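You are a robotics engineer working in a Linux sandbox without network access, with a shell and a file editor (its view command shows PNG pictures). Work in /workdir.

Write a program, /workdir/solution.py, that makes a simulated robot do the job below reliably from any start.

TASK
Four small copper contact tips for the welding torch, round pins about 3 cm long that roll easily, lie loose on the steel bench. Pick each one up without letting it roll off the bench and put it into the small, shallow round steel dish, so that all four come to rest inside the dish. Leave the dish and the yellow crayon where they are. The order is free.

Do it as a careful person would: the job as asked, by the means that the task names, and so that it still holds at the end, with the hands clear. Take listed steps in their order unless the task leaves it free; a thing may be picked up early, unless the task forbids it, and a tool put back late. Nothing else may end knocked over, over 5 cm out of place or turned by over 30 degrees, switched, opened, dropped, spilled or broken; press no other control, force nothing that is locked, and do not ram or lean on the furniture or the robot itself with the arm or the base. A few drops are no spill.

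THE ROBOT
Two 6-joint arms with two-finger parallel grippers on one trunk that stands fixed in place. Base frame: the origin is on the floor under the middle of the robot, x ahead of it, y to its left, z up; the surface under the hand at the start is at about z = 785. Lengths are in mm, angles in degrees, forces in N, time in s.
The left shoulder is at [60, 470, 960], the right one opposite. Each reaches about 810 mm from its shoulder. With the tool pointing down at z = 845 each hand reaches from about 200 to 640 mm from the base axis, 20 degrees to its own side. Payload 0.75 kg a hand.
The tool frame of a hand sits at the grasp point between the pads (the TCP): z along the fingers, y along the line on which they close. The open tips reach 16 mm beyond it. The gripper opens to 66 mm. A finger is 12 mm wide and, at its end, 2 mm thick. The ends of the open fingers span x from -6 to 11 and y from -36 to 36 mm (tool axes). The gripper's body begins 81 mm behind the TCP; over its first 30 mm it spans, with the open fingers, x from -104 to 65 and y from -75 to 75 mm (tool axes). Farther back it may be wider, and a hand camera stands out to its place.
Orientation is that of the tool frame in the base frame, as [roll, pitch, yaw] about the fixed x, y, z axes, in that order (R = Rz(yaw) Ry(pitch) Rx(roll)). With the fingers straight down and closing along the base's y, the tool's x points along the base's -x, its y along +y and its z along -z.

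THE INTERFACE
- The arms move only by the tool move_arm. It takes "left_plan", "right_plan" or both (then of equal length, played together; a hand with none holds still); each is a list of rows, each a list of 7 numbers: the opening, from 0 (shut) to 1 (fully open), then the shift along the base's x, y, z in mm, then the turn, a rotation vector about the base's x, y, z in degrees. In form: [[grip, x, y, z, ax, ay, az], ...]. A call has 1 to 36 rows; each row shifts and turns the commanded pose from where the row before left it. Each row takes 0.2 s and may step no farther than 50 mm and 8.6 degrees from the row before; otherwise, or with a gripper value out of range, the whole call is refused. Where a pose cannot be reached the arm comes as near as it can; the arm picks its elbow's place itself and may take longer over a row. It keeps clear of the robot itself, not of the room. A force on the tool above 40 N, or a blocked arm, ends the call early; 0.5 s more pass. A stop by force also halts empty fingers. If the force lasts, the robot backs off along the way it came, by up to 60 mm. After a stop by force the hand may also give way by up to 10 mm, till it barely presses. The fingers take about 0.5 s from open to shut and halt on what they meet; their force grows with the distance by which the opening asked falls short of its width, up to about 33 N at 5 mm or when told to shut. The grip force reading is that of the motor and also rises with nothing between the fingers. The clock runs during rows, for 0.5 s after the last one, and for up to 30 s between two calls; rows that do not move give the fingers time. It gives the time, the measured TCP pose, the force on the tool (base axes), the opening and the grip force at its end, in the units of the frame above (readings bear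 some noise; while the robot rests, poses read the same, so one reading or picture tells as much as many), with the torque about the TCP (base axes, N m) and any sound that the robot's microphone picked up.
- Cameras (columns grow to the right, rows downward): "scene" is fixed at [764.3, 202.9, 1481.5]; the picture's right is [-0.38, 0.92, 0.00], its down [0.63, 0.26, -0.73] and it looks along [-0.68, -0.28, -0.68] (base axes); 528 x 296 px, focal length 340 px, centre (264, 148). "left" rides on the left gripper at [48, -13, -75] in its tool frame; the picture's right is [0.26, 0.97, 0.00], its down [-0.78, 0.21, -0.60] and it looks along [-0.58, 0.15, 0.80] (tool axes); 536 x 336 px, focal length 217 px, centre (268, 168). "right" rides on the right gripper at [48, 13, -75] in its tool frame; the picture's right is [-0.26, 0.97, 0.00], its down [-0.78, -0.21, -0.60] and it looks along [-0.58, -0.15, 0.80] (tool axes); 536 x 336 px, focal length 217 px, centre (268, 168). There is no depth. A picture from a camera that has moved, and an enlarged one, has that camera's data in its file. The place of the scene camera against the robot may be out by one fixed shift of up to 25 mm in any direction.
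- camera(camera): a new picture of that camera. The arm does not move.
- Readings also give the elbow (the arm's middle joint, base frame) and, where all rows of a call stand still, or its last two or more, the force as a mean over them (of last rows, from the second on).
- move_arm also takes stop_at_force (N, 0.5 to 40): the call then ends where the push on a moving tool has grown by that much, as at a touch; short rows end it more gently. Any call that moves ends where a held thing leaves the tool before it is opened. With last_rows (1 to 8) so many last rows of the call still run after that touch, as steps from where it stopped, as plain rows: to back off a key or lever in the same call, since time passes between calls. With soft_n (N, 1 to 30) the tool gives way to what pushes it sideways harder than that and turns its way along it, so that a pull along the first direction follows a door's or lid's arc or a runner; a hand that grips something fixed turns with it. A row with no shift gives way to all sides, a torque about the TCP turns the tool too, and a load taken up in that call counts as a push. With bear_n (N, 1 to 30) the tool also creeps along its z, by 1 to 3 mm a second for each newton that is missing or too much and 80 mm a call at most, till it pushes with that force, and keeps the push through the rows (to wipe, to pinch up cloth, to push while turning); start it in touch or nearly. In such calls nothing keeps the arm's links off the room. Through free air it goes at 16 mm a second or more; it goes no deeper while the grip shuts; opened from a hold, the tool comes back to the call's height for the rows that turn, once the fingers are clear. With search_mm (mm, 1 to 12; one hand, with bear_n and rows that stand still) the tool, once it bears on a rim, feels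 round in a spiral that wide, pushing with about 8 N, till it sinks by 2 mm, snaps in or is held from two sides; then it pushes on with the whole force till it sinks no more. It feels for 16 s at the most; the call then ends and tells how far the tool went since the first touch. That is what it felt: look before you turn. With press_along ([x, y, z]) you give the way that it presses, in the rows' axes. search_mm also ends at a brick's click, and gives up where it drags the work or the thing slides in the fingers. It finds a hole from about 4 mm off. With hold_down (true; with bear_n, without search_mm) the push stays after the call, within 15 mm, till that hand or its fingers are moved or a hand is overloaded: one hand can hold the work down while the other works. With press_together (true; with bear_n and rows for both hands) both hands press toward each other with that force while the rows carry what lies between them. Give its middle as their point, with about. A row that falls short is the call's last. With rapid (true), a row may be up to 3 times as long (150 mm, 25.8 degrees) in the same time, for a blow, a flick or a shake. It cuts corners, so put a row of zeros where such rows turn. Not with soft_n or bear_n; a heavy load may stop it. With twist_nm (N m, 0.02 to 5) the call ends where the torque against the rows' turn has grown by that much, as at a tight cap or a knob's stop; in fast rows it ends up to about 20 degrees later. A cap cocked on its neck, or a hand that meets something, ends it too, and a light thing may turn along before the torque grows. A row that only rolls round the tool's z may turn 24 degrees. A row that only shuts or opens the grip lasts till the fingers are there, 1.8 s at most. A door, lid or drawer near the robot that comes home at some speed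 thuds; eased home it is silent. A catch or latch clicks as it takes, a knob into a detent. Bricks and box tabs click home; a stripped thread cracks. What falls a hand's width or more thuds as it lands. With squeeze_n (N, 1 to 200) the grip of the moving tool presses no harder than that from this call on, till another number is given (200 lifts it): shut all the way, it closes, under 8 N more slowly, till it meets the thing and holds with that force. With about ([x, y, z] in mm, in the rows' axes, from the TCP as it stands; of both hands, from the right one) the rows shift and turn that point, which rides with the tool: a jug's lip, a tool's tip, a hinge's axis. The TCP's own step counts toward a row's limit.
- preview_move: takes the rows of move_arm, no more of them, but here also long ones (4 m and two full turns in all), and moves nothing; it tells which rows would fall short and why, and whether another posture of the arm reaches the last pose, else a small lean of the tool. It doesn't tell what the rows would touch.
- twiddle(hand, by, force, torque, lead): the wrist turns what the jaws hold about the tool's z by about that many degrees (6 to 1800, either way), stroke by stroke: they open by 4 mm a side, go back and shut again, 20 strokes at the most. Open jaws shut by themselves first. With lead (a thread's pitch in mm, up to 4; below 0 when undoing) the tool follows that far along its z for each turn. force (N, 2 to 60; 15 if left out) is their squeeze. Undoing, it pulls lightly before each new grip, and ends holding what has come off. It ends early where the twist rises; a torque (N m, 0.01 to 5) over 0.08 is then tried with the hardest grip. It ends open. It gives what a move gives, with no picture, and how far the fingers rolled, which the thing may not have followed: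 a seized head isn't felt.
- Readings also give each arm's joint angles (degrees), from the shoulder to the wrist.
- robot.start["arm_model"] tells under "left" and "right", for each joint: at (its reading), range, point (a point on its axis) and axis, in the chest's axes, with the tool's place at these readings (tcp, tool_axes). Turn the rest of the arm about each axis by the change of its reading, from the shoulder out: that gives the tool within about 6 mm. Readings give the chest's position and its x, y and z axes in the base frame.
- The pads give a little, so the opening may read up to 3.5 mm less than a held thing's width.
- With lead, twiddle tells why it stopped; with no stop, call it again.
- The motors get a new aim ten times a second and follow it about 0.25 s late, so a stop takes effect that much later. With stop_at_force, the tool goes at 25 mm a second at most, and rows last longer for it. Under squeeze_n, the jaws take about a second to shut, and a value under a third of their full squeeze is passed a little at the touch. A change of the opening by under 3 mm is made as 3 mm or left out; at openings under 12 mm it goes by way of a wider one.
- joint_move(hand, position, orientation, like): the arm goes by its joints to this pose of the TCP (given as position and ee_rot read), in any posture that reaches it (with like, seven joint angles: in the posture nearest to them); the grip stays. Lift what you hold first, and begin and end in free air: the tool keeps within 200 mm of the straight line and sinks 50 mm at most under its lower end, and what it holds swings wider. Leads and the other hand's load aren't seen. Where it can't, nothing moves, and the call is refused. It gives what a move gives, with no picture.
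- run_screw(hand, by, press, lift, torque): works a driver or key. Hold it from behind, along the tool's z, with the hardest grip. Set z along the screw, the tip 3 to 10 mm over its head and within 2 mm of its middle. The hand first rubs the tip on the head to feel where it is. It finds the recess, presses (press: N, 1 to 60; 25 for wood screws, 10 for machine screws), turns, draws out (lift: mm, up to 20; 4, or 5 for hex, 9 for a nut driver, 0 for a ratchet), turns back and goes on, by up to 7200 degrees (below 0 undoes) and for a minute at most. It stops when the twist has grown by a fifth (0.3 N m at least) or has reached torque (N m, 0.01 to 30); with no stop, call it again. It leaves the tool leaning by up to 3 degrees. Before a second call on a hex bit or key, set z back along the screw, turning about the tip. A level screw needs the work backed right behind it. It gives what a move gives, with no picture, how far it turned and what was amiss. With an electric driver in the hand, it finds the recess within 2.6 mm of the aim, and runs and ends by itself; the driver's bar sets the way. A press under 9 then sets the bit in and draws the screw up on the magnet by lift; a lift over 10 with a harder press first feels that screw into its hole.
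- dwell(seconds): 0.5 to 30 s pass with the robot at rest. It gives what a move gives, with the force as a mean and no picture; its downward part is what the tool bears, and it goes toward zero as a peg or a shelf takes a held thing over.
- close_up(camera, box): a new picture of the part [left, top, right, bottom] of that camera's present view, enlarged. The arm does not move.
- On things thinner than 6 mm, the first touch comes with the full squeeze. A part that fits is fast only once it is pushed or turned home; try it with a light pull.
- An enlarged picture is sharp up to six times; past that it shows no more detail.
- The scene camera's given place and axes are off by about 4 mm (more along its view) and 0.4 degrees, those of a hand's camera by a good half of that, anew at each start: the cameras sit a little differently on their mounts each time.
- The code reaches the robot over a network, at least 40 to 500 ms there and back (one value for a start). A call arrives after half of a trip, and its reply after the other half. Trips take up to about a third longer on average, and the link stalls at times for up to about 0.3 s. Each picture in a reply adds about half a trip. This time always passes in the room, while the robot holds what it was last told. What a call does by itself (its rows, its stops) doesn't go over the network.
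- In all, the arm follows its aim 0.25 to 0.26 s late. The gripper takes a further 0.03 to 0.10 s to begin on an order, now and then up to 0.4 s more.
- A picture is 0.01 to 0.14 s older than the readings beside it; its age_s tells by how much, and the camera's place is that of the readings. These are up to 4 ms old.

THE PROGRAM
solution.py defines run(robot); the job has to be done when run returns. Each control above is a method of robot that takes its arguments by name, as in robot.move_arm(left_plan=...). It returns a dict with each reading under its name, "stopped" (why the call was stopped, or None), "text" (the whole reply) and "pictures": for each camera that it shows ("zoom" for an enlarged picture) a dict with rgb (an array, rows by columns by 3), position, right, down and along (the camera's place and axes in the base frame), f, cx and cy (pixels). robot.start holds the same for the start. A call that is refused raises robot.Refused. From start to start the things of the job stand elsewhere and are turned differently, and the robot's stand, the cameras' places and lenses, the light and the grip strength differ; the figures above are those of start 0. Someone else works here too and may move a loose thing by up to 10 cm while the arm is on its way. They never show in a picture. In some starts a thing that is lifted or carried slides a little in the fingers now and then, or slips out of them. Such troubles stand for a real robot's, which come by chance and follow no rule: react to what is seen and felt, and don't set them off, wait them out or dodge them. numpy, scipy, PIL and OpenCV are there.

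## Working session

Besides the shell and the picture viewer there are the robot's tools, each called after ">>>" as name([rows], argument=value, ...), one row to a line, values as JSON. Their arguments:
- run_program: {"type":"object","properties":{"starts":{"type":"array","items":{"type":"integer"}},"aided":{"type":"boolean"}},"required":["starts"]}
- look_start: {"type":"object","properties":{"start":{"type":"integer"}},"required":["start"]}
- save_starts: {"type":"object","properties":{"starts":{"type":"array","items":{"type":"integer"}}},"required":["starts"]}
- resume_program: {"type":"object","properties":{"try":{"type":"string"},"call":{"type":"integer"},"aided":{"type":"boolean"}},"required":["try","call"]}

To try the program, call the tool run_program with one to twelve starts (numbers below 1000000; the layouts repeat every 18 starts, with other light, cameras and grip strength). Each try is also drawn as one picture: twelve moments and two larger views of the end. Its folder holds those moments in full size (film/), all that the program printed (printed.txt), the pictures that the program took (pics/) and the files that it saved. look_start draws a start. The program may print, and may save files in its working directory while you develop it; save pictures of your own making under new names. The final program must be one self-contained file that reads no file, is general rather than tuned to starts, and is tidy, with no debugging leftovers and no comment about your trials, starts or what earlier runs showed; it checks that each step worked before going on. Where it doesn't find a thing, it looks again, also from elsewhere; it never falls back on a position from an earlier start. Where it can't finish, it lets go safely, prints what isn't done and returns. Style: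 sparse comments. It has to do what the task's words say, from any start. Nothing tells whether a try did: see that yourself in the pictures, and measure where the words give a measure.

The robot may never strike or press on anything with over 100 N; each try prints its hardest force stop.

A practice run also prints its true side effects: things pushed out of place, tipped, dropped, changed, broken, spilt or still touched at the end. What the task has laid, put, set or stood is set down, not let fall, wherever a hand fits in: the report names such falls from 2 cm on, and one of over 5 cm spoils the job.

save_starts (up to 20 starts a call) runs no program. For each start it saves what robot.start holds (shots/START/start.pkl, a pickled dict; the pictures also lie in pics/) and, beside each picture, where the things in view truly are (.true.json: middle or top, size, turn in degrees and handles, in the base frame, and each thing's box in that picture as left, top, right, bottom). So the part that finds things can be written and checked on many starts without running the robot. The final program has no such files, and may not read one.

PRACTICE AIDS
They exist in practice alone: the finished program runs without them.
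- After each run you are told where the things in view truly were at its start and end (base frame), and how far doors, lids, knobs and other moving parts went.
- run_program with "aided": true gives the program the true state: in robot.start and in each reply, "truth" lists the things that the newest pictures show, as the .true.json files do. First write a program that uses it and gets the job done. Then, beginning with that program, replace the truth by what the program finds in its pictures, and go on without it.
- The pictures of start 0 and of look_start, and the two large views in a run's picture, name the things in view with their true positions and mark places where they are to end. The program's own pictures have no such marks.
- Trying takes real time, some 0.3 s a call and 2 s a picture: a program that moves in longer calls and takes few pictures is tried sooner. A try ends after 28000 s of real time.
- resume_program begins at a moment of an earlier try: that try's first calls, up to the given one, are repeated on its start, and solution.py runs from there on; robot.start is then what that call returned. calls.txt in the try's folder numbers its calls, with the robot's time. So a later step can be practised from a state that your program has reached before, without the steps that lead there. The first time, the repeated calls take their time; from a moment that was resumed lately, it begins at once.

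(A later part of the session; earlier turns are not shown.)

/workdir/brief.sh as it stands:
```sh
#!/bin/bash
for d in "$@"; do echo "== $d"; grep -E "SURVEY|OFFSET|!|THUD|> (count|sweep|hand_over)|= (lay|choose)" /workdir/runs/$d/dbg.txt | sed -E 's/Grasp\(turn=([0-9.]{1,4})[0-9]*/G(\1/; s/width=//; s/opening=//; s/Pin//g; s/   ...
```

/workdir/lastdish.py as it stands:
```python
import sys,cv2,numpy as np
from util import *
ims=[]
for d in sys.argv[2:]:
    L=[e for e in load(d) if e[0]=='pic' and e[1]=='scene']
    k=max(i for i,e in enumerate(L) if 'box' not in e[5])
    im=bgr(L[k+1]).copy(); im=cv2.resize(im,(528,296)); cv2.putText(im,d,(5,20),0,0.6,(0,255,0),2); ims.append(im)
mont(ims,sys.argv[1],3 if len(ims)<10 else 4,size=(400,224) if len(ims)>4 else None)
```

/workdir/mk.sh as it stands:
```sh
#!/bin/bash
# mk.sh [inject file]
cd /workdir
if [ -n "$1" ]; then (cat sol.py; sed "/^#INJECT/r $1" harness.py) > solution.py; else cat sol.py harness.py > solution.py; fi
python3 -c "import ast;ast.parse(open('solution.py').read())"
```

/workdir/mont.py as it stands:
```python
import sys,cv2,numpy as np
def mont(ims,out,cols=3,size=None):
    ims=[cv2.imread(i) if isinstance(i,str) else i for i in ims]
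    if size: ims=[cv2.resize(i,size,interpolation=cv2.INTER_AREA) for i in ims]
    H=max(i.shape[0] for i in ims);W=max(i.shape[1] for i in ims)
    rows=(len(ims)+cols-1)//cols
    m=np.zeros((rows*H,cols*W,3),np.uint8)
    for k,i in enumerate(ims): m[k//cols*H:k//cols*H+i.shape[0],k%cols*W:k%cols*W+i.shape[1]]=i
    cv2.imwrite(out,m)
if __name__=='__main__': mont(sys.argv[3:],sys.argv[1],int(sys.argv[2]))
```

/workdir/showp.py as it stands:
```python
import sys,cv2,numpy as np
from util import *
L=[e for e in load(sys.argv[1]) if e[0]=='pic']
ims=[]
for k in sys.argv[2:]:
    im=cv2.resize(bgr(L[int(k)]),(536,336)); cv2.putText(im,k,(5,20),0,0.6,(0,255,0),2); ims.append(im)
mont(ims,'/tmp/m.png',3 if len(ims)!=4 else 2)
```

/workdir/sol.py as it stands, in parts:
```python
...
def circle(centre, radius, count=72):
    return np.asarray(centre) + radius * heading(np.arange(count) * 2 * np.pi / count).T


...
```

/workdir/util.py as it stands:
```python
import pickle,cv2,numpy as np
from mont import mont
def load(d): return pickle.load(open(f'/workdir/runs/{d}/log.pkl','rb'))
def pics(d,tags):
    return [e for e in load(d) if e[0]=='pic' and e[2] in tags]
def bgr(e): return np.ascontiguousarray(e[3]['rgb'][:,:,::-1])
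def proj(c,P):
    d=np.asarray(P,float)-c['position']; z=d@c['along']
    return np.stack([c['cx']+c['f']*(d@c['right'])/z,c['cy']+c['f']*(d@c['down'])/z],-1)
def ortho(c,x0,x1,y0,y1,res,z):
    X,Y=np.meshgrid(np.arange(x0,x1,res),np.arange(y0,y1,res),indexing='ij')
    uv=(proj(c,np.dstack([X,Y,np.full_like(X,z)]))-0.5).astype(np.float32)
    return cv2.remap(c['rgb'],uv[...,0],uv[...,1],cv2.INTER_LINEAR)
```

```bash
cd /workdir && grep -n -E "pic |find_|SURVEY|> " runs/011_start28/dbg.txt | sed -n '221,320p' | grep -v park | cut -c1-170; python3 showp.py 011_start28 42 54 56 58 84 87
```

```text
223:  l 135.5 3 [59.5 19.1  0.6] -> [472.7, 127.4, 1010.3] [-173.0, 7.9, -178.7] F -5.7 g 66.0  
224:  pic 69 {'camera': 'left'}
225:  pic 70 {'camera': 'left', 'box': [65, 0, 333, 168]}
226:  pic 71 {'camera': 'left', 'box': [199, 1, 467, 169]}
227:  = find_pins [Pin([459.6 142. ] 9 s0.86)]
228:  = find_pins [Pin([459.5 142. ] 9 s0.87)]
230:  l 139.1 7 [ 49.9 233.1   0.8] -> [525.0, 359.6, 999.1] [-179.5, -1.1, 179.6] F -7.0 g 66.0  
231:  pic 72 {'camera': 'left'}
232:  pic 73 {'camera': 'left', 'box': [60, 0, 328, 168]}
233:  pic 74 {'camera': 'left', 'box': [203, 0, 471, 168]}
234:  = find_pins []
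235:  = find_pins []
237:  l 142.0 4 [-91.9   0.4  11.7] -> [436.4, 360.9, 1015.3] [179.7, 0.0, -179.9] F 3.7 g 66.0  
238:  pic 75 {'camera': 'left'}
239:  pic 76 {'camera': 'left', 'box': [60, 0, 328, 168]}
240:  pic 77 {'camera': 'left', 'box': [198, 0, 466, 168]}
241:  = find_pins []
242:  = find_pins []
244:  l 144.9 4 [-92.8  -0.9  -4. ] -> [343.3, 359.2, 1017.8] [179.8, 0.5, -179.9] F 2.3 g 66.0  
245:  pic 78 {'camera': 'left'}
246:  pic 79 {'camera': 'left', 'box': [62, 0, 330, 168]}
247:  pic 80 {'camera': 'left', 'box': [198, 0, 466, 168]}
248:  = find_pins []
249:  = find_pins []
251:  l 147.7 4 [-89.3   0.8  -6.5] -> [254.0, 359.5, 1015.5] [-179.9, 0.9, 179.9] F 1.7 g 66.0  
252:  pic 81 {'camera': 'left'}
253:  pic 82 {'camera': 'left', 'box': [63, 0, 331, 168]}
254:  pic 83 {'camera': 'left', 'box': [200, 0, 468, 168]}
255:  = find_pins []
256:  = find_pins []
258:   l 150.7 3 [-15.3 -29.5  66.1] -> [236.2, 332.2, 1082.9] [-179.8, 0.4, -179.9] F -7.2 g 66.0  
259:  r 152.6 7 [ 11.1 224.9 -71.2] -> [248.2, -106.6, 1009.7] [-179.7, 0.5, 179.8] F -4.2 g 66.0  
260:  pic 84 {'camera': 'right'}
261:  = find_dish [323.8 -76.2]
262:  pic 85 {'camera': 'right', 'box': [77, 0, 345, 168]}
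263:  pic 86 {'camera': 'right', 'box': [216, 0, 484, 168]}
264:  = find_pins [Pin([ 387.9 -199.3] 347 s0.75)]
265:  = find_pins [Pin([ 387.8 -199.2] 347 s0.74)]
267:  r 155.6 4 [90.1  6.5  1.5] -> [338.4, -98.0, 1010.0] [179.7, 0.0, 180.0] F -7.0 g 66.0  
268:  pic 87 {'camera': 'right'}
269:  = find_dish [325.8 -73.8]
270:  pic 88 {'camera': 'right', 'box': [68, 0, 336, 168]}
271:  pic 89 {'camera': 'right', 'box': [207, 0, 475, 168]}
272:  = find_pins [Pin([ 393.6 -199. ] 348 s0.77)]
273:  = find_pins [Pin([ 393.6 -198.9] 349 s0.74)]
275:  r 158.9 3 [ 76.9 -10.6   0.4] -> [415.0, -107.8, 1010.2] [177.7, 1.7, 179.8] F -8.1 g 66.0  
276:  pic 90 {'camera': 'right'}
277:  = find_dish [331.4 -78.8]
278:  pic 91 {'camera': 'right', 'box': [70, 0, 338, 168]}
279:  pic 92 {'camera': 'right', 'box': [207, 0, 475, 168]}
280:  = find_pins [Pin([ 396.2 -199.4] 349 s0.77)]
281:  = find_pins []
283:  r 162.1 3 [ 59.2 -20.2   0.3] -> [473.9, -128.2, 1013.1] [172.8, 8.4, 179.0] F -0.3 g 66.0  
284:  pic 93 {'camera': 'right'}
285:  pic 94 {'camera': 'right', 'box': [71, 0, 339, 168]}
286:  pic 95 {'camera': 'right', 'box': [205, 0, 473, 168]}
287:  = find_pins []
288:  = find_pins []
290:  r 165.6 7 [  49.8 -231.5   -2.1] -> [525.2, -357.5, 995.7] [179.9, -1.5, 179.9] F -7.7 g 66.0  
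291:  r 166.6 2 [-1.7 -2.5 15.3] -> [525.0, -359.1, 1005.1] [-179.9, -0.8, -179.7] F -8.2 g 66.0  
292:  pic 96 {'camera': 'right'}
293:  pic 97 {'camera': 'right', 'box': [70, 0, 338, 168]}
294:  pic 98 {'camera': 'right', 'box': [210, 0, 478, 168]}
295:  = find_pins []
296:  = find_pins []
298:  r 169.7 4 [-91.8  -0.8   5.1] -> [433.9, -362.1, 1021.7] [179.9, 1.0, -179.8] F 4.6 g 66.0  
299:  pic 99 {'camera': 'right'}
300:  pic 100 {'camera': 'right', 'box': [72, 0, 340, 168]}
301:  pic 101 {'camera': 'right', 'box': [208, 0, 476, 168]}
302:  = find_pins []
303:  = find_pins []
305:  r 172.6 4 [-90.3   2.1 -11. ] -> [343.0, -361.1, 1016.2] [179.9, 0.5, 179.8] F 4.4 g 66.0  
306:  pic 102 {'camera': 'right'}
307:  pic 103 {'camera': 'right', 'box': [72, 0, 340, 168]}
308:  pic 104 {'camera': 'right', 'box': [209, 0, 477, 168]}
309:  = find_pins []
310:  = find_pins [Pin([ 397.  -192.8] 345 s0.77)]
312:  r 175.8 4 [-89.5   1.   -5.3] -> [255.3, -359.4, 1014.9] [179.7, 0.7, -179.9] F 2.3 g 66.0  
313:  pic 105 {'camera': 'right'}
314:  = find_dish [331.8 -72.5]
315:  pic 106 {'camera': 'right', 'box': [69, 0, 337, 168]}
316:  pic 107 {'camera': 'right', 'box': [207, 0, 475, 168]}
317:  = find_pins []
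318:  = find_pins []
321:  r 178.5 3 [-16.5  29.5  66.1] -> [235.1, -331.4, 1080.2] [179.8, 0.4, -180.0] F -8.4 g 66.0  
```

View /tmp/m.png

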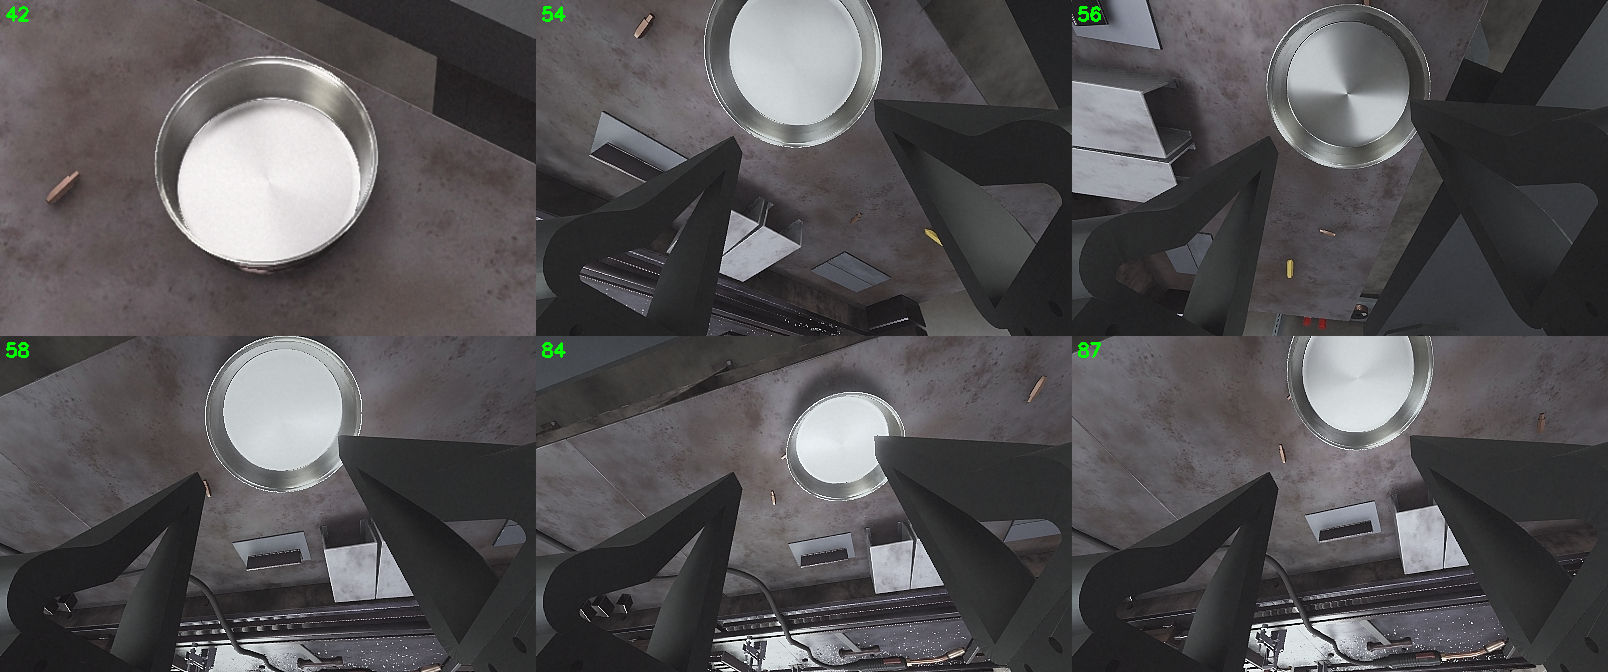

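```bash
cd /workdir && cp sol.py sol_v3.py && ./mk.sh
```

```text
(no output)
```

>>> run_program(starts=[101,102,103,104,105,106,107,108,109,110,111,112])

```text
start 101: the program ran to its end; ended at 244 s after 211 calls; force stops 0; side effects: none; picture: runs/012_start101/film.png
truly, at the start (base frame, mm): contact tip middle [356.0, 112.0, 788.0], turned 102.0 degrees; tip dish middle [417.0, -51.0, 806.0], turned 87.0 degrees; contact tip middle [362.0, 212.0, 788.0], turned 9.0 degrees; contact tip middle [323.0, -214.0, 788.0], turned 154.0 degrees; contact tip middle [433.0, -232.0, 788.0], turned -108.0 degrees; yellow marking crayon middle [395.0, 240.0, 790.0], turned -90.0 degrees; angle bracket middle [587.0, -200.0, 804.0], turned -90.0 degrees; fillet base plate middle [570.0, -200.0, 787.0], turned -90.0 degrees; channel offcut middle [610.0, -71.0, 810.0], turned -90.0 degrees; butt joint plate middle [564.0, 240.0, 787.0], turned -90.0 degrees; channel offcut middle [610.0, 6.0, 810.0], turned -92.0 degrees
truly, at the end (base frame, mm): contact tip middle [428.0, -24.0, 802.0], turned 126.0 degrees; tip dish middle [416.0, -48.0, 806.0], turned 87.0 degrees; contact tip middle [393.0, -47.0, 802.0], turned -57.0 degrees; contact tip middle [442.0, -56.0, 802.0], turned -132.0 degrees; contact tip middle [419.0, -71.0, 802.0], turned -130.0 degrees; yellow marking crayon middle [395.0, 240.0, 790.0], turned -90.0 degrees
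truly, parts that move: near clamp arm turns from 0 (shut) to 85 (open) degrees: 1.3 at the start, 1.3 to 1.3 on the way, 1.3 at the end; near clamp handle turns from 0 (shut) to 60 (open) degrees: -0 at the start, -0 to -0 on the way, -0 at the end
All four contact tips are in the dish.

start 102: the program ran to its end; ended at 281 s after 219 calls; force stops 0; side effects: none; picture: runs/012_start102/film.png
truly, at the start (base frame, mm): contact tip middle [388.0, 97.0, 788.0], turned -100.0 degrees; tip dish middle [316.0, -59.0, 806.0], turned -87.0 degrees; contact tip middle [399.0, 227.0, 788.0], turned 87.0 degrees; contact tip middle [477.0, -99.0, 788.0], turned 83.0 degrees; contact tip middle [416.0, -234.0, 788.0], turned 47.0 degrees; yellow marking crayon middle [395.0, 290.0, 790.0], turned -90.0 degrees; fillet base plate middle [570.0, -150.0, 787.0], turned -90.0 degrees; angle bracket middle [587.0, -150.0, 804.0], turned -90.0 degrees; channel offcut middle [610.0, 56.0, 810.0], turned -92.0 degrees; butt joint plate middle [564.0, 290.0, 787.0], turned -90.0 degrees; channel offcut middle [610.0, -21.0, 810.0], turned -90.0 degrees; butt joint plate middle [616.0, 290.0, 787.0], turned -90.0 degrees
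truly, at the end (base frame, mm): contact tip middle [321.0, -37.0, 802.0], turned -63.0 degrees; tip dish middle [316.0, -59.0, 806.0], turned -87.0 degrees; contact tip middle [297.0, -63.0, 802.0], turned 113.0 degrees; contact tip middle [353.0, -51.0, 802.0], turned 51.0 degrees; contact tip middle [331.0, -83.0, 802.0], turned 50.0 degrees; yellow marking crayon middle [395.0, 290.0, 790.0], turned -90.0 degrees
truly, parts that move: near clamp arm turns from 0 (shut) to 85 (open) degrees: 1.3 at the start, 1.3 to 1.3 on the way, 1.3 at the end; near clamp handle turns from 0 (shut) to 60 (open) degrees: -0 at the start, -0 to -0 on the way, -0 at the end
All four contact tips are in the dish.

start 103: the program ran to its end; ended at 280 s after 290 calls; force stops 0; side effects: none; picture: runs/012_start103/film.png
truly, at the start (base frame, mm): contact tip middle [494.0, 142.0, 788.0], turned 6.0 degrees; tip dish middle [402.0, 14.0, 806.0], turned 81.0 degrees; contact tip middle [287.0, 108.0, 788.0], turned 43.0 degrees; contact tip middle [313.0, -112.0, 788.0], turned -119.0 degrees; contact tip middle [448.0, -170.0, 788.0], turned 66.0 degrees; yellow marking crayon middle [395.0, 340.0, 790.0], turned -90.0 degrees; channel offcut middle [610.0, 106.0, 810.0], turned -92.0 degrees; fillet base plate middle [570.0, -100.0, 787.0], turned -90.0 degrees; angle bracket middle [587.0, -100.0, 804.0], turned -90.0 degrees; channel offcut middle [610.0, 29.0, 810.0], turned -90.0 degrees; butt joint plate middle [564.0, 340.0, 787.0], turned -90.0 degrees; butt joint plate middle [616.0, 340.0, 787.0], turned -90.0 degrees
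truly, at the end (base frame, mm): contact tip middle [422.0, 25.0, 802.0], turned -54.0 degrees; tip dish middle [401.0, 15.0, 806.0], turned 81.0 degrees; contact tip middle [425.0, -9.0, 802.0], turned -55.0 degrees; contact tip middle [380.0, 22.0, 802.0], turned -122.0 degrees; contact tip middle [392.0, -3.0, 802.0], turned 56.0 degrees; yellow marking crayon middle [395.0, 340.0, 790.0], turned -90.0 degrees; butt joint plate middle [564.0, 340.0, 787.0], turned -90.0 degrees
truly, parts that move: near clamp arm turns from 0 (shut) to 85 (open) degrees: 1.3 at the start, 1.3 to 1.3 on the way, 1.3 at the end; near clamp handle turns from 0 (shut) to 60 (open) degrees: -0 at the start, -0 to -0 on the way, -0 at the end
Setback: a tip slipped from the fingers
All four contact tips are in the dish.

start 104: the program ran to its end; ended at 259 s after 199 calls; force stops 0; side effects: none; picture: runs/012_start104/film.png
truly, at the start (base frame, mm): contact tip middle [263.0, 118.0, 788.0], turned -109.0 degrees; tip dish middle [330.0, -40.0, 806.0], turned 163.0 degrees; contact tip middle [407.0, 143.0, 788.0], turned -135.0 degrees; contact tip middle [471.0, -121.0, 788.0], turned 99.0 degrees; contact tip middle [458.0, -180.0, 788.0], turned 169.0 degrees; fillet base plate middle [570.0, -100.0, 787.0], turned -90.0 degrees; angle bracket middle [587.0, -100.0, 804.0], turned -90.0 degrees; yellow marking crayon middle [395.0, 340.0, 790.0], turned -90.0 degrees; channel offcut middle [610.0, 29.0, 810.0], turned -90.0 degrees; channel offcut middle [610.0, 106.0, 810.0], turned -92.0 degrees
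truly, at the end (base frame, mm): contact tip middle [304.0, -39.0, 802.0], turned -65.0 degrees; tip dish middle [330.0, -40.0, 806.0], turned 163.0 degrees; contact tip middle [326.0, -17.0, 802.0], turned 119.0 degrees; contact tip middle [334.0, -56.0, 802.0], turned 59.0 degrees; contact tip middle [351.0, -24.0, 802.0], turned -122.0 degrees
truly, parts that move: near clamp arm turns from 0 (shut) to 85 (open) degrees: 1.3 at the start, 1.3 to 1.3 on the way, 1.3 at the end; near clamp handle turns from 0 (shut) to 60 (open) degrees: -0 at the start, -0 to -0 on the way, -0 at the end; first ram pusher slides from 0 (shut) to 25 (open) mm: 21.7 at the start, 21.7 to 21.7 on the way, 21.7 at the end
All four contact tips are in the dish.

start 105: the program ran to its end; ended at 208 s after 199 calls; force stops 0; side effects: none; picture: runs/012_start105/film.png
truly, at the start (base frame, mm): contact tip middle [368.0, 240.0, 788.0], turned -175.0 degrees; tip dish middle [409.0, -38.0, 806.0], turned -76.0 degrees; contact tip middle [322.0, 187.0, 788.0], turned 145.0 degrees; contact tip middle [500.0, -160.0, 788.0], turned 138.0 degrees; contact tip middle [430.0, -250.0, 788.0], turned 128.0 degrees; fillet base plate middle [620.0, -150.0, 787.0], turned -90.0 degrees; yellow marking crayon middle [445.0, 290.0, 790.0], turned -90.0 degrees; angle bracket middle [637.0, -150.0, 804.0], turned -90.0 degrees; channel offcut middle [660.0, -21.0, 810.0], turned -90.0 degrees
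truly, at the end (base frame, mm): contact tip middle [418.0, -16.0, 802.0], turned 128.0 degrees; tip dish middle [408.0, -37.0, 806.0], turned -76.0 degrees; contact tip middle [386.0, -25.0, 802.0], turned 125.0 degrees; contact tip middle [396.0, -58.0, 802.0], turned -131.0 degrees; yellow marking crayon middle [445.0, 290.0, 790.0], turned -90.0 degrees
truly, parts that move: near clamp arm turns from 0 (shut) to 85 (open) degrees: 1.3 at the start, 1.3 to 1.3 on the way, 1.3 at the end; near clamp handle turns from 0 (shut) to 60 (open) degrees: -0 at the start, -0 to -0 on the way, -0 at the end
All four contact tips are in the dish.

start 106: the program ran to its end; ended at 220 s after 207 calls; force stops 0; side effects: none; picture: runs/012_start106/film.png
truly, at the start (base frame, mm): contact tip middle [363.0, 135.0, 788.0], turned 120.0 degrees; tip dish middle [317.0, -18.0, 806.0], turned -37.0 degrees; contact tip middle [271.0, 300.0, 788.0], turned 17.0 degrees; contact tip middle [324.0, -153.0, 788.0], turned 59.0 degrees; contact tip middle [328.0, -316.0, 788.0], turned -145.0 degrees; yellow marking crayon middle [395.0, 290.0, 790.0], turned -90.0 degrees; angle bracket middle [587.0, -150.0, 804.0], turned -90.0 degrees; fillet base plate middle [570.0, -150.0, 787.0], turned -90.0 degrees; channel offcut middle [610.0, -21.0, 810.0], turned -90.0 degrees; butt joint plate middle [564.0, 290.0, 787.0], turned -90.0 degrees; channel offcut middle [610.0, 56.0, 810.0], turned -92.0 degrees; butt joint plate middle [616.0, 290.0, 787.0], turned -90.0 degrees
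truly, at the end (base frame, mm): contact tip middle [298.0, -5.0, 802.0], turned 116.0 degrees; tip dish middle [317.0, -18.0, 806.0], turned -37.0 degrees; contact tip middle [333.0, -6.0, 802.0], turned -61.0 degrees; contact tip middle [314.0, -38.0, 802.0], turned 56.0 degrees; contact tip middle [336.0, -45.0, 802.0], turned -127.0 degrees; yellow marking crayon middle [395.0, 290.0, 790.0], turned -90.0 degrees
All four contact tips are in the dish.

start 107: the program ran to its end; ended at 375 s after 312 calls; force stops 0; side effects: none; picture: runs/012_start107/film.png
truly, at the start (base frame, mm): contact tip middle [437.0, 19.0, 788.0], turned 22.0 degrees; tip dish middle [308.0, -17.0, 806.0], turned -146.0 degrees; contact tip middle [266.0, 143.0, 788.0], turned 165.0 degrees; contact tip middle [325.0, -208.0, 788.0], turned 114.0 degrees; contact tip middle [338.0, -430.0, 788.0], turned 43.0 degrees; angle bracket middle [587.0, -200.0, 804.0], turned -90.0 degrees; fillet base plate middle [570.0, -200.0, 787.0], turned -90.0 degrees; yellow marking crayon middle [395.0, 240.0, 790.0], turned -90.0 degrees; channel offcut middle [610.0, -71.0, 810.0], turned -90.0 degrees; channel offcut middle [610.0, 6.0, 810.0], turned -92.0 degrees; near frame rail middle [746.0, -158.0, 869.0], turned -90.0 degrees; near clamp arm middle [769.0, -431.0, 900.0], turned to 1.3 degrees (shut 0.0, open 85.0); butt joint plate middle [564.0, 240.0, 787.0], turned -90.0 degrees; near clamp handle middle [801.0, -431.0, 950.0], turned to -0.0 degrees (shut 0.0, open 60.0); torch cable middle [618.0, -590.0, 821.0]
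truly, at the end (base frame, mm): contact tip middle [290.0, -12.0, 802.0], turned -63.0 degrees; tip dish middle [308.0, -17.0, 806.0], turned -146.0 degrees; contact tip middle [311.0, 2.0, 802.0], turned 120.0 degrees; contact tip middle [331.0, -13.0, 802.0], turned 60.0 degrees; contact tip middle [310.0, -38.0, 802.0], turned 61.0 degrees; yellow marking crayon middle [395.0, 240.0, 790.0], turned -90.0 degrees
truly, parts that move: near clamp arm turns from 0 (shut) to 85 (open) degrees: 1.3 at the start, 1.3 to 1.3 on the way, 1.3 at the end; near clamp handle turns from 0 (shut) to 60 (open) degrees: -0 at the start, -0 to -0 on the way, -0 at the end; first ram pusher slides from 0 (shut) to 25 (open) mm: 21.7 at the start, 21.7 to 21.7 on the way, 21.7 at the end
All four contact tips are in the dish.

start 108: the program ran to its end; ended at 265 s after 212 calls; force stops 0; side effects: none; picture: runs/012_start108/film.png
truly, at the start (base frame, mm): contact tip middle [382.0, 192.0, 788.0], turned 84.0 degrees; tip dish middle [292.0, -8.0, 806.0], turned -3.0 degrees; contact tip middle [377.0, 136.0, 788.0], turned -167.0 degrees; contact tip middle [314.0, -174.0, 788.0], turned -167.0 degrees; contact tip middle [330.0, -272.0, 788.0], turned -63.0 degrees; yellow marking crayon middle [395.0, 290.0, 790.0], turned -90.0 degrees; angle bracket middle [587.0, -150.0, 804.0], turned -90.0 degrees; fillet base plate middle [570.0, -150.0, 787.0], turned -90.0 degrees; channel offcut middle [610.0, -21.0, 810.0], turned -90.0 degrees; channel offcut middle [610.0, 56.0, 810.0], turned -92.0 degrees
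truly, at the end (base frame, mm): contact tip middle [286.0, 10.0, 802.0], turned 116.0 degrees; tip dish middle [292.0, -8.0, 806.0], turned -4.0 degrees; contact tip middle [321.0, -4.0, 802.0], turned 118.0 degrees; contact tip middle [295.0, -33.0, 802.0], turned 59.0 degrees
truly, parts that move: near clamp arm turns from 0 (shut) to 85 (open) degrees: 1.3 at the start, 1.3 to 1.3 on the way, 1.3 at the end
All four contact tips are in the dish.

start 109: the program ran to its end; ended at 253 s after 211 calls; force stops 0; side effects: none; picture: runs/012_start109/film.png
truly, at the start (base frame, mm): contact tip middle [319.0, 283.0, 788.0], turned -66.0 degrees; tip dish middle [349.0, 35.0, 806.0], turned 102.0 degrees; contact tip middle [453.0, 168.0, 788.0], turned 37.0 degrees; contact tip middle [356.0, -131.0, 788.0], turned 169.0 degrees; contact tip middle [416.0, -302.0, 788.0], turned -113.0 degrees; yellow marking crayon middle [395.0, 340.0, 790.0], turned -90.0 degrees; angle bracket middle [587.0, -100.0, 804.0], turned -90.0 degrees; fillet base plate middle [570.0, -100.0, 787.0], turned -90.0 degrees; channel offcut middle [610.0, 106.0, 810.0], turned -92.0 degrees; channel offcut middle [610.0, 29.0, 810.0], turned -90.0 degrees; butt joint plate middle [564.0, 340.0, 787.0], turned -90.0 degrees; butt joint plate middle [616.0, 340.0, 787.0], turned -90.0 degrees
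truly, at the end (base frame, mm): contact tip middle [370.0, 31.0, 802.0], turned -57.0 degrees; tip dish middle [349.0, 35.0, 806.0], turned 102.0 degrees; contact tip middle [338.0, 58.0, 802.0], turned -59.0 degrees; contact tip middle [325.0, 23.0, 802.0], turned -117.0 degrees; contact tip middle [346.0, 15.0, 802.0], turned -120.0 degrees
truly, parts that move: near clamp arm turns from 0 (shut) to 85 (open) degrees: 1.3 at the start, 1.3 to 1.3 on the way, 1.3 at the end; near clamp handle turns from 0 (shut) to 60 (open) degrees: -0 at the start, -0 to -0 on the way, -0 at the end; first ram pusher slides from 0 (shut) to 25 (open) mm: 21.7 at the start, 21.7 to 21.7 on the way, 21.7 at the end
All four contact tips are in the dish.

start 110: the program ran to its end; ended at 204 s after 191 calls; force stops 0; side effects: none; picture: runs/012_start110/film.png
truly, at the start (base frame, mm): contact tip middle [458.0, 193.0, 788.0], turned -58.0 degrees; tip dish middle [349.0, -71.0, 806.0], turned 133.0 degrees; contact tip middle [414.0, 203.0, 788.0], turned 130.0 degrees; contact tip middle [494.0, -143.0, 788.0], turned 153.0 degrees; contact tip middle [301.0, -373.0, 788.0], turned 58.0 degrees; fillet base plate middle [570.0, -150.0, 787.0], turned -90.0 degrees; angle bracket middle [587.0, -150.0, 804.0], turned -90.0 degrees; yellow marking crayon middle [395.0, 290.0, 790.0], turned -90.0 degrees; channel offcut middle [610.0, -21.0, 810.0], turned -90.0 degrees; channel offcut middle [610.0, 56.0, 810.0], turned -92.0 degrees
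truly, at the end (base frame, mm): contact tip middle [352.0, -44.0, 802.0], turned -57.0 degrees; tip dish middle [349.0, -70.0, 806.0], turned 134.0 degrees; contact tip middle [333.0, -66.0, 802.0], turned 119.0 degrees; contact tip middle [378.0, -55.0, 802.0], turned -126.0 degrees; contact tip middle [356.0, -92.0, 802.0], turned 53.0 degrees; yellow marking crayon middle [395.0, 290.0, 790.0], turned -90.0 degrees
truly, parts that move: near clamp arm turns from 0 (shut) to 85 (open) degrees: 1.3 at the start, 1.3 to 1.3 on the way, 1.3 at the end; near clamp handle turns from 0 (shut) to 60 (open) degrees: -0 at the start, -0 to -0 on the way, -0 at the end
All four contact tips are in the dish.

start 111: the program ran to its end; ended at 260 s after 265 calls; force stops 0; side effects: none; picture: runs/012_start111/film.png
truly, at the start (base frame, mm): contact tip middle [361.0, 175.0, 788.0], turned -66.0 degrees; tip dish middle [344.0, 47.0, 806.0], turned -165.0 degrees; contact tip middle [417.0, 168.0, 788.0], turned 8.0 degrees; contact tip middle [363.0, -90.0, 788.0], turned -51.0 degrees; contact tip middle [335.0, -234.0, 788.0], turned 10.0 degrees; yellow marking crayon middle [395.0, 340.0, 790.0], turned -90.0 degrees; channel offcut middle [610.0, 106.0, 810.0], turned -92.0 degrees; channel offcut middle [610.0, 29.0, 810.0], turned -90.0 degrees; butt joint plate middle [564.0, 340.0, 787.0], turned -90.0 degrees; angle bracket middle [587.0, -100.0, 804.0], turned -90.0 degrees; fillet base plate middle [570.0, -100.0, 787.0], turned -90.0 degrees; butt joint plate middle [616.0, 340.0, 787.0], turned -90.0 degrees
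truly, at the end (base frame, mm): contact tip middle [341.0, 67.0, 802.0], turned -55.0 degrees; tip dish middle [344.0, 46.0, 806.0], turned -165.0 degrees; contact tip middle [370.0, 47.0, 802.0], turned -54.0 degrees; contact tip middle [351.0, 27.0, 802.0], turned 53.0 degrees; contact tip middle [326.0, 38.0, 802.0], turned 57.0 degrees; yellow marking crayon middle [395.0, 340.0, 790.0], turned -90.0 degrees
All four contact tips are in the dish.

start 112: the program ran to its end; ended at 217 s after 222 calls; force stops 0; side effects: none; picture: runs/012_start112/film.png
truly, at the start (base frame, mm): contact tip middle [373.0, 163.0, 788.0], turned -117.0 degrees; tip dish middle [449.0, 24.0, 806.0], turned 142.0 degrees; contact tip middle [406.0, 312.0, 788.0], turned 158.0 degrees; contact tip middle [479.0, -111.0, 788.0], turned -30.0 degrees; contact tip middle [337.0, -133.0, 788.0], turned -170.0 degrees; yellow marking crayon middle [445.0, 340.0, 790.0], turned -90.0 degrees; fillet base plate middle [620.0, -100.0, 787.0], turned -90.0 degrees; angle bracket middle [637.0, -100.0, 804.0], turned -90.0 degrees; butt joint plate middle [614.0, 340.0, 787.0], turned -90.0 degrees; channel offcut middle [660.0, 29.0, 810.0], turned -90.0 degrees; channel offcut middle [660.0, 106.0, 810.0], turned -92.0 degrees; butt joint plate middle [666.0, 340.0, 787.0], turned -90.0 degrees
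truly, at the end (base frame, mm): contact tip middle [430.0, 7.0, 802.0], turned 131.0 degrees; tip dish middle [447.0, 23.0, 806.0], turned 142.0 degrees; contact tip middle [454.0, 48.0, 802.0], turned 137.0 degrees; contact tip middle [453.0, 5.0, 802.0], turned 49.0 degrees; contact tip middle [425.0, 32.0, 802.0], turned -132.0 degrees; yellow marking crayon middle [445.0, 340.0, 790.0], turned -90.0 degrees
truly, parts that move: near clamp arm turns from 0 (shut) to 85 (open) degrees: 1.3 at the start, 1.3 to 1.3 on the way, 1.3 at the end; near clamp handle turns from 0 (shut) to 60 (open) degrees: -0 at the start, -0 to -0 on the way, -0 at the end
All four contact tips are in the dish.
```

```bash
cd /workdir && python3 lastdish.py /tmp/d.png 012_start105 012_start108 012_start103 012_start107 && ./brief.sh 012_start103 012_start107 012_start111 012_start101
```

```text
== 012_start103
 SURVEY [393.8 21. ] loose [([ 440.6 -170.5] 66 s0.78),([ 302.7 -111. ] 243 s0.76),([487.5 151.1] 9 s0.65)] in []
 = choose_grasp G(q0 l0 r0 o24 room49) [ 1.2 -0.7] h 52.6 e 0.0; [0.5 0.7] h 15.5 e 0.0; [1.2 1.3] h -0.1 e -0.1; = lay True
 = choose_grasp G(q2 l0 r0 o24 room49) [ 1.3 -1.3] h 53.1 e -0.1; [-0.1 -1.3] h 15.6 e -0.1; [2.8 0.1] h -0.4 e -0.1; [-1.2 1.2] h 0.1 e -0.4; = lay True
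 = choose_grasp G(q0 l0 r0 o24 room37) [-3.6 2.7] h 54.4 e 0.0; [1.3 2.2] h 16.3 e 0.0; [-2.9 1.6] h 0.0 e 1.5; [-1.6 0.7] h -0.2 e 1.6; = lay True
 SURVEY [397.5 9.1] loose [([279.5 103.5] 45 s0.62)] in [([ -9.9 -19.4] 59 s0.77),([-21.9 5.5] 241 s0.76),([20.7 9.1] 304 s0.68)]
 = choose_grasp G(q0 l0 r0 o24 room41) [2.5 3.8] h 55.9 e 1.5; [ 3. -0.8] h 14.0 e 1.5; [-0.9 0.8] h 0.0 e 1.5; ! carry Dropped('a tip slipped from the fingers')
 ! deliver Dropped('a tip slipped from the fingers')
 SURVEY [401.2 9.8] loose [] in [([-10.7 -19.4] 59 s0.77),([-22.5 5.6] 240 s0.76),([20. 9.1] 305 s0.68)]
 > count_from_above
 > sweep
 = choose_grasp G(q0 l0 r0 o24 room60) [-3. 0.9] h 53.6 e 1.5; [-4.4 0.8] h 15.1 e 1.5; [-1.3 1.6] h -0.1 e 1.1; = lay True
 SURVEY [408.8 20.2] loose [] in [([ -9.9 -19.9] 59 s0.76),([-21.9 4.9] 240 s0.75),([20.6 8.5] 304 s0.70),([ 22.7 -25.6] 304 s0.60)]
== 012_start107
 SURVEY [312.5 -36.6] loose [([ 328.2 -225.8] 116 s0.60),([271.2 121.3] 164 s0.55),([438.9 -2.9] 23 s0.43)] in []
 = choose_grasp G(q0 l0 r0 o24 room49) [-3.7 0.6] h 55.6 e 0.0; [-4. -1.9] h 17.1 e 0.0; [-2.4 5. ] h 0.3 e 1.1; [0.6 1. ] h 0.3 e 0.9; = lay True
 = choose_grasp G(q2 l0 r0 o24 room40) [-1.6 -2.7] h 49.9 e 0.0; [ 0.6 -1. ] h 15.0 e 0.0; [0.3 0.5] h -0.2 e -0.5; = lay True
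 = choose_grasp G(q0 l0 r-10 o24 room23) [ 0.1 -11.2] h 55.1 e -0.5; [-1. -5.4] h 14.9 e -0.5; [0.1 0.1] h 2.5 e -1.6; = lay True
 SURVEY [312.5 -11.6] loose [] in [([22.3 2.5] 59 s0.71),([ 2.2 18.4] 119 s0.63),([-17.6 5.5] 120 s0.53)]
 > count_from_above
 > sweep
 = choose_grasp G(q0 l0 r0 o24 room212) [-2. -1.3] h 52.0 e 0.9; [-1.8 -2.2] h 14.9 e 0.9; [ 0.9 -1.2] h 0.6 e 0.0; = lay True
 SURVEY [321.2 -18.5] loose [] in [([ 2.4 -20.8] 59 s0.80),([22. 2.5] 61 s0.70),([ 1.9 18.3] 118 s0.64),([-18. 5.7] 121 s0.53)]
== 012_start111
 SURVEY [322.5 48.8] loose [([399.1 171.8] 8 s0.76),([342.5 178.9] 293 s0.73),([343.7 -91.5] 306 s0.68),([ 313.6 -239.2] 11 s0.63)] in []
 = choose_grasp G(q0 l0 r0 o24 room29) [-2.6 1.7] h 56.0 e 0.0; [-1.1 -1.4] h 15.2 e 0.0; [-0.5 1.4] h 0.3 e -0.5; = lay True
 = choose_grasp G(q0 l0 r0 o24 room16) [ 2.7 -1.3] h 51.2 e -0.5; [ 0.3 -2.4] h 16.7 e -0.5; [ 2.3 -0.4] h 0.6 e -0.5; [-0.9 -1.7] h 0.2 e -0.6; = lay True
 = choose_grasp G(q0 l0 r0 o24 room28) [-2.1 -6.2] h 56.6 e 0.0; [-5.3 -3.2] h 15.6 e 0.0; [-2.4 -0. ] h 0.0 e -1.3; [-2.8 -0.1] h 0.1 e -1.4; [-1.7 -1.7] h 0.2 e -1.5; = lay True
 = choose_grasp G(q0 l0 r0 o24 room134) [-6. 4.1] h 52.0 e -1.5; [-3.3 5.1] h 15.4 e -1.5; [2.3 1.1] h 0.1 e -1.0; [-0.7 0.5] h 0.2 e -1.0; = lay True
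 SURVEY [345. 56.2] loose [] in [([ 8. -20.4] 52 s0.86),([-17.1 -8.2] 56 s0.78),([-2.7 21.2] 304 s0.77),([26.7 1.1] 305 s0.63)]
== 012_start101
 SURVEY [407.5 -66.2] loose [([354. 201.5] 9 s0.80),([ 424.2 -249.4] 251 s0.79),([347.7 100.3] 102 s0.75),([ 312. -230.8] 155 s0.69)] in []
 = choose_grasp G(q0 l0 r0 o24 room21) [-0.3 -4.9] h 52.5 e 0.0; [-2.4 -3.1] h 16.0 e 0.0; [ 2. -2.2] h 0.5 e -1.4; = lay True
 = choose_grasp G(q2 l0 r0 o24 room49) [6.9 1.1] h 49.8 e -1.4; [ 2.9 -1.5] h 13.3 e -1.4; [0.9 0.2] h 0.2 e -1.9; = lay True
 = choose_grasp G(q2 l0 r0 o24 room49) [-1.2 -0.7] h 49.7 e 0.0; [-1. 1.] h 13.7 e 0.0; [-2.2 1.8] h -0.1 e 0.9; = lay True
 = choose_grasp G(q2 l0 r0 o24 room63) [ 3.3 -1. ] h 49.6 e 0.9; [ 4.1 -0.5] h 15.4 e 0.9; [ 0.7 -0.8] h -0.0 e 0.6; = lay True
 SURVEY [416.2 -48.8] loose [] in [([28. -8.] 227 s0.90),([-22. 1.4] 302 s0.86),([ 4.6 -23.1] 228 s0.81),([14.3 24.9] 126 s0.79)]
```

View /tmp/d.png

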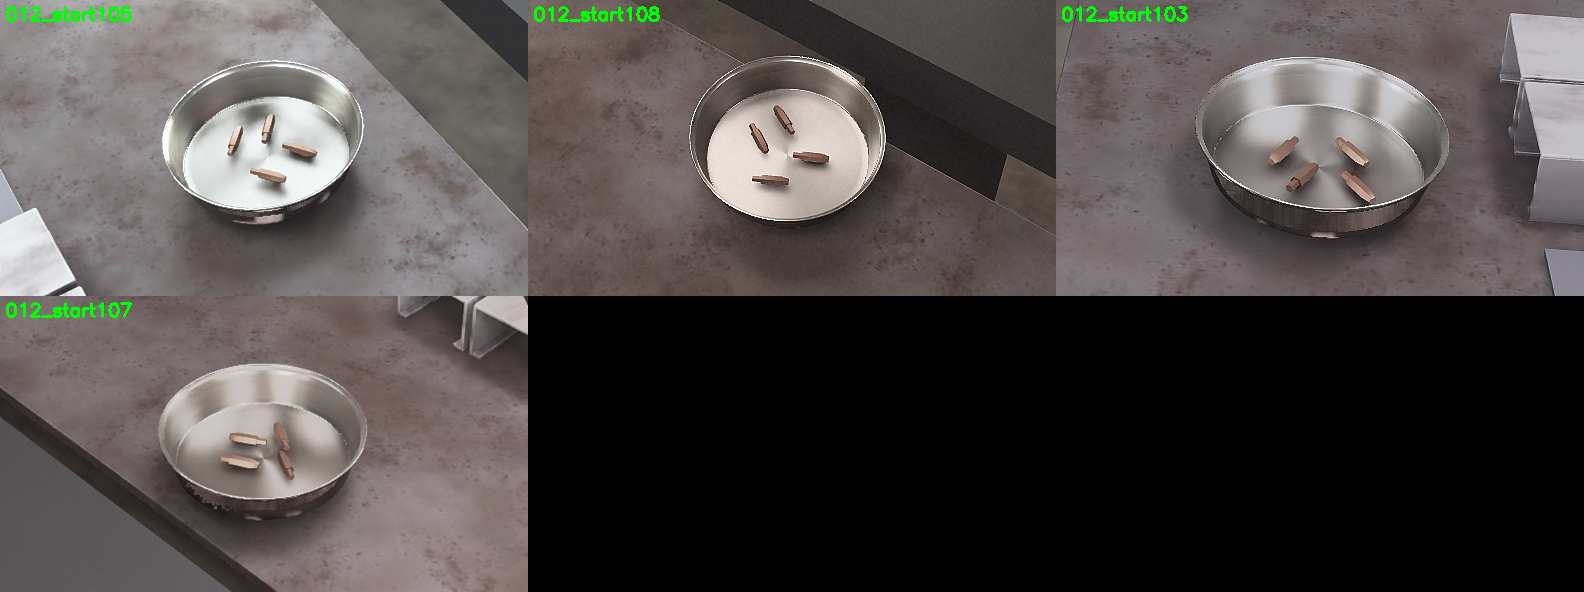

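```bash
cd /workdir && grep -n -B14 -A22 "carry Dropped" runs/012_start103/dbg.txt | cut -c1-190; grep -n -E "pic .*scene|find_pins \[P|SURVEY" runs/012_start103/dbg.txt | sed -n 1,22p | cut -c1-150; grep -n -E "pic .*scene|find_pins \[P|SURVEY" runs/012_start107/dbg.txt | sed -n 1,20p | cut -c1-150
```

```text
387-    l 194.3 1 [-0.5  0.3 -1.5] -> [284.9, 106.5, 802.6] [-179.7, 0.0, -132.7] F 10.2 g 23.8  
388-    l 195.1 1 [ 0.   0.  -1.5] -> [285.0, 106.4, 802.5] [-179.7, 0.0, -132.7] F 12.2 g 23.6  
389-    = touch_down True
390-   > sight
391-    pic 54 {'camera': 'left', 'box': [180, 74, 359, 186]}
392-    = find_pins [Pin([282.5 104.2] 47 s0.77)]
393-    = sight Pin([282.5 104.2] 47 s0.77)
394-    OFFSET [-0.9  0.8] h 0.0 herr 1.5
395-   l 198.1 4 [0. 0. 0.] -> [286.5, 104.4, 802.4] [-179.1, -0.2, -132.2] F 6.2 g 6.7  
396-   = pick Pin([282.5 104.2] 47 s0.77)
397-  > deliver
398-   > carry
399-    l 199.9 6 [-0.6  0.8 76.1] -> [280.7, 112.1, 856.4] [177.9, 0.6, -132.6] F -10.2 g 6.7  
400-    l 201.4 1 [-0.1  0.1  8.1] -> [280.7, 112.2, 864.9] [177.8, 0.6, -132.6] F -1.3 g 0.0 stopped in row 1 (left hand): the held thing left the tool; the commanded pose is now the measur
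401:    ! carry Dropped('a tip slipped from the fingers')
402-   ! deliver Dropped('a tip slipped from the fingers')
403-  > recover
404-   l 202.6 3 [ 1.  -1.6 54.3] -> [280.9, 112.0, 906.6] [176.3, 1.0, -132.6] F -8.5 g 0.0  
405-   l 203.4 1 [ 0.1 -0.2  5.9] -> [280.9, 112.0, 912.9] [176.3, 1.0, -132.6] F -8.8 g 0.0  
406-  = transfer False
407- > survey
408-  > park
409-   l 205.6 8 [-42.4 218.  169.6] -> [241.8, 323.1, 1093.2] [-178.3, -1.9, 179.9] F -8.7 g 66.1  
410-  > park
411-  pic 55 {'camera': 'scene'}
412-  = find_dish [401.2  11. ]
413-  pic 56 {'camera': 'scene', 'box': [249, 145, 400, 229]}
414-  = find_dish [401.2   9.8]
415-  = find_pins [Pin([390.6  -9.7] 59 s0.77),Pin([378.8  15.3] 240 s0.76),Pin([421.2  18.9] 305 s0.68)]
416-  pic 57 {'camera': 'scene', 'box': [117, 66, 293, 164]}
417-  = find_pins []
418-  pic 58 {'camera': 'scene', 'box': [117, 132, 293, 230]}
419-  = find_pins []
420-  pic 59 {'camera': 'scene', 'box': [117, 197, 293, 296]}
421-  = find_pins []
422-  pic 60 {'camera': 'scene', 'box': [235, 66, 411, 164]}
423-  = find_pins []
6:  pic 0 {'camera': 'scene'}
8:  pic 1 {'camera': 'scene', 'box': [249, 145, 400, 229]}
11:  pic 2 {'camera': 'scene', 'box': [117, 66, 293, 164]}
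13:  pic 3 {'camera': 'scene', 'box': [117, 132, 293, 230]}
15:  pic 4 {'camera': 'scene', 'box': [117, 197, 293, 296]}
16:  = find_pins [Pin([ 302.9 -111. ] 243 s0.75)]
17:  pic 5 {'camera': 'scene', 'box': [235, 66, 411, 164]}
19:  pic 6 {'camera': 'scene', 'box': [235, 132, 411, 230]}
20:  = find_pins [Pin([487.2 150.9] 10 s0.64)]
21:  pic 7 {'camera': 'scene', 'box': [235, 197, 411, 296]}
22:  = find_pins [Pin([ 440.6 -170.5] 66 s0.78),Pin([ 302.7 -111. ] 243 s0.76)]
23:  pic 8 {'camera': 'scene', 'box': [352, 66, 528, 164]}
25:  pic 9 {'camera': 'scene', 'box': [352, 132, 528, 230]}
26:  = find_pins [Pin([487.5 151.1] 9 s0.65)]
27:  pic 10 {'camera': 'scene', 'box': [352, 197, 528, 296]}
29:  SURVEY [393.8  21. ] loose [Pin([ 440.6 -170.5] 66 s0.78),Pin([ 302.7 -111. ] 243 s0.76),Pin([487.5 151.1] 9 s0.65)] in []
40:     = find_pins [Pin([ 447.3 -168.4] 65 s0.72)]
49:     = find_pins [Pin([ 447.4 -169.3] 65 s0.84)]
52:    pic 15 {'camera': 'scene'}
57:     = find_pins [Pin([ 447.7 -169.4] 66 s0.83)]
74:    = find_pins [Pin([ 448. -170.] 65 s0.73)]
119:     = find_pins [Pin([ 310.8 -110. ] 240 s0.79)]
6:  pic 0 {'camera': 'scene'}
8:  pic 1 {'camera': 'scene', 'box': [180, 125, 331, 210]}
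11:  pic 2 {'camera': 'scene', 'box': [0, 66, 176, 164]}
13:  pic 3 {'camera': 'scene', 'box': [0, 132, 176, 230]}
15:  pic 4 {'camera': 'scene', 'box': [117, 0, 293, 99]}
17:  pic 5 {'camera': 'scene', 'box': [117, 66, 293, 164]}
18:  = find_pins [Pin([271.2 121.3] 164 s0.55),Pin([438.9  -2.8] 23 s0.43)]
19:  pic 6 {'camera': 'scene', 'box': [117, 132, 293, 230]}
20:  = find_pins [Pin([271.3 121.4] 165 s0.54),Pin([438.6  -3.1] 24 s0.43)]
21:  pic 7 {'camera': 'scene', 'box': [117, 197, 293, 296]}
23:  pic 8 {'camera': 'scene', 'box': [235, 66, 411, 164]}
24:  = find_pins [Pin([438.8  -3.1] 23 s0.42)]
25:  pic 9 {'camera': 'scene', 'box': [235, 132, 411, 230]}
26:  = find_pins [Pin([ 328.2 -225.8] 116 s0.60),Pin([438.9  -2.9] 23 s0.43)]
27:  pic 10 {'camera': 'scene', 'box': [235, 197, 411, 296]}
28:  = find_pins [Pin([ 328.3 -225.7] 115 s0.59)]
29:  pic 11 {'camera': 'scene', 'box': [352, 66, 528, 164]}
31:  pic 12 {'camera': 'scene', 'box': [352, 132, 528, 230]}
33:  pic 13 {'camera': 'scene', 'box': [352, 197, 528, 296]}
35:  SURVEY [312.5 -36.6] loose [Pin([ 328.2 -225.8] 116 s0.60),Pin([271.2 121.3] 164 s0.55),Pin([438.9  -2.9] 23 s0.43)] in []
```

```bash
cd /workdir && python3 - <<'E'
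import cv2,numpy as np
from util import *
ims=[]
for d,k,p in (('012_start103',0,(287,108,788)),('012_start103',5,(280,108,788)),('012_start103',60,(280,108,788)),('012_start107',0,(338,-445,788)),('012_start107',13,(338,-445,788)),('012_start107',5,(439,-3,788))):
    e=[e for e in load(d) if e[0]=='pic'][k]; im=bgr(e).copy(); u=proj(e[3],p); cv2.circle(im,tuple(int(v) for v in u),25,(0,255,0),1); ims.append(cv2.resize(im,(536,300)))
mont(ims,'/tmp/m.png',3)
E
grep -n -A45 "> sweep" runs/012_start103/dbg.txt | cut -c1-150 | grep -E "pic|find_p|=" | head
```

```text
455-  pic 72 {'camera': 'left'}
456-  = find_dish [393.8  11.2]
457-  pic 73 {'camera': 'left', 'box': [51, 0, 319, 168]}
458-  pic 74 {'camera': 'left', 'box': [195, 0, 463, 168]}
459-  = find_pins [Pin([256.8 141.4] 247 s0.81)]
460-  = find_pins [Pin([256.7 141.2] 247 s0.83)]
463-  > pick
467-     pic 75 {'camera': 'left'}
468-     = camera_offset [[1.3 1.  0.7],0.52514684]
469-     = find_dish [401.7  15. ]
```

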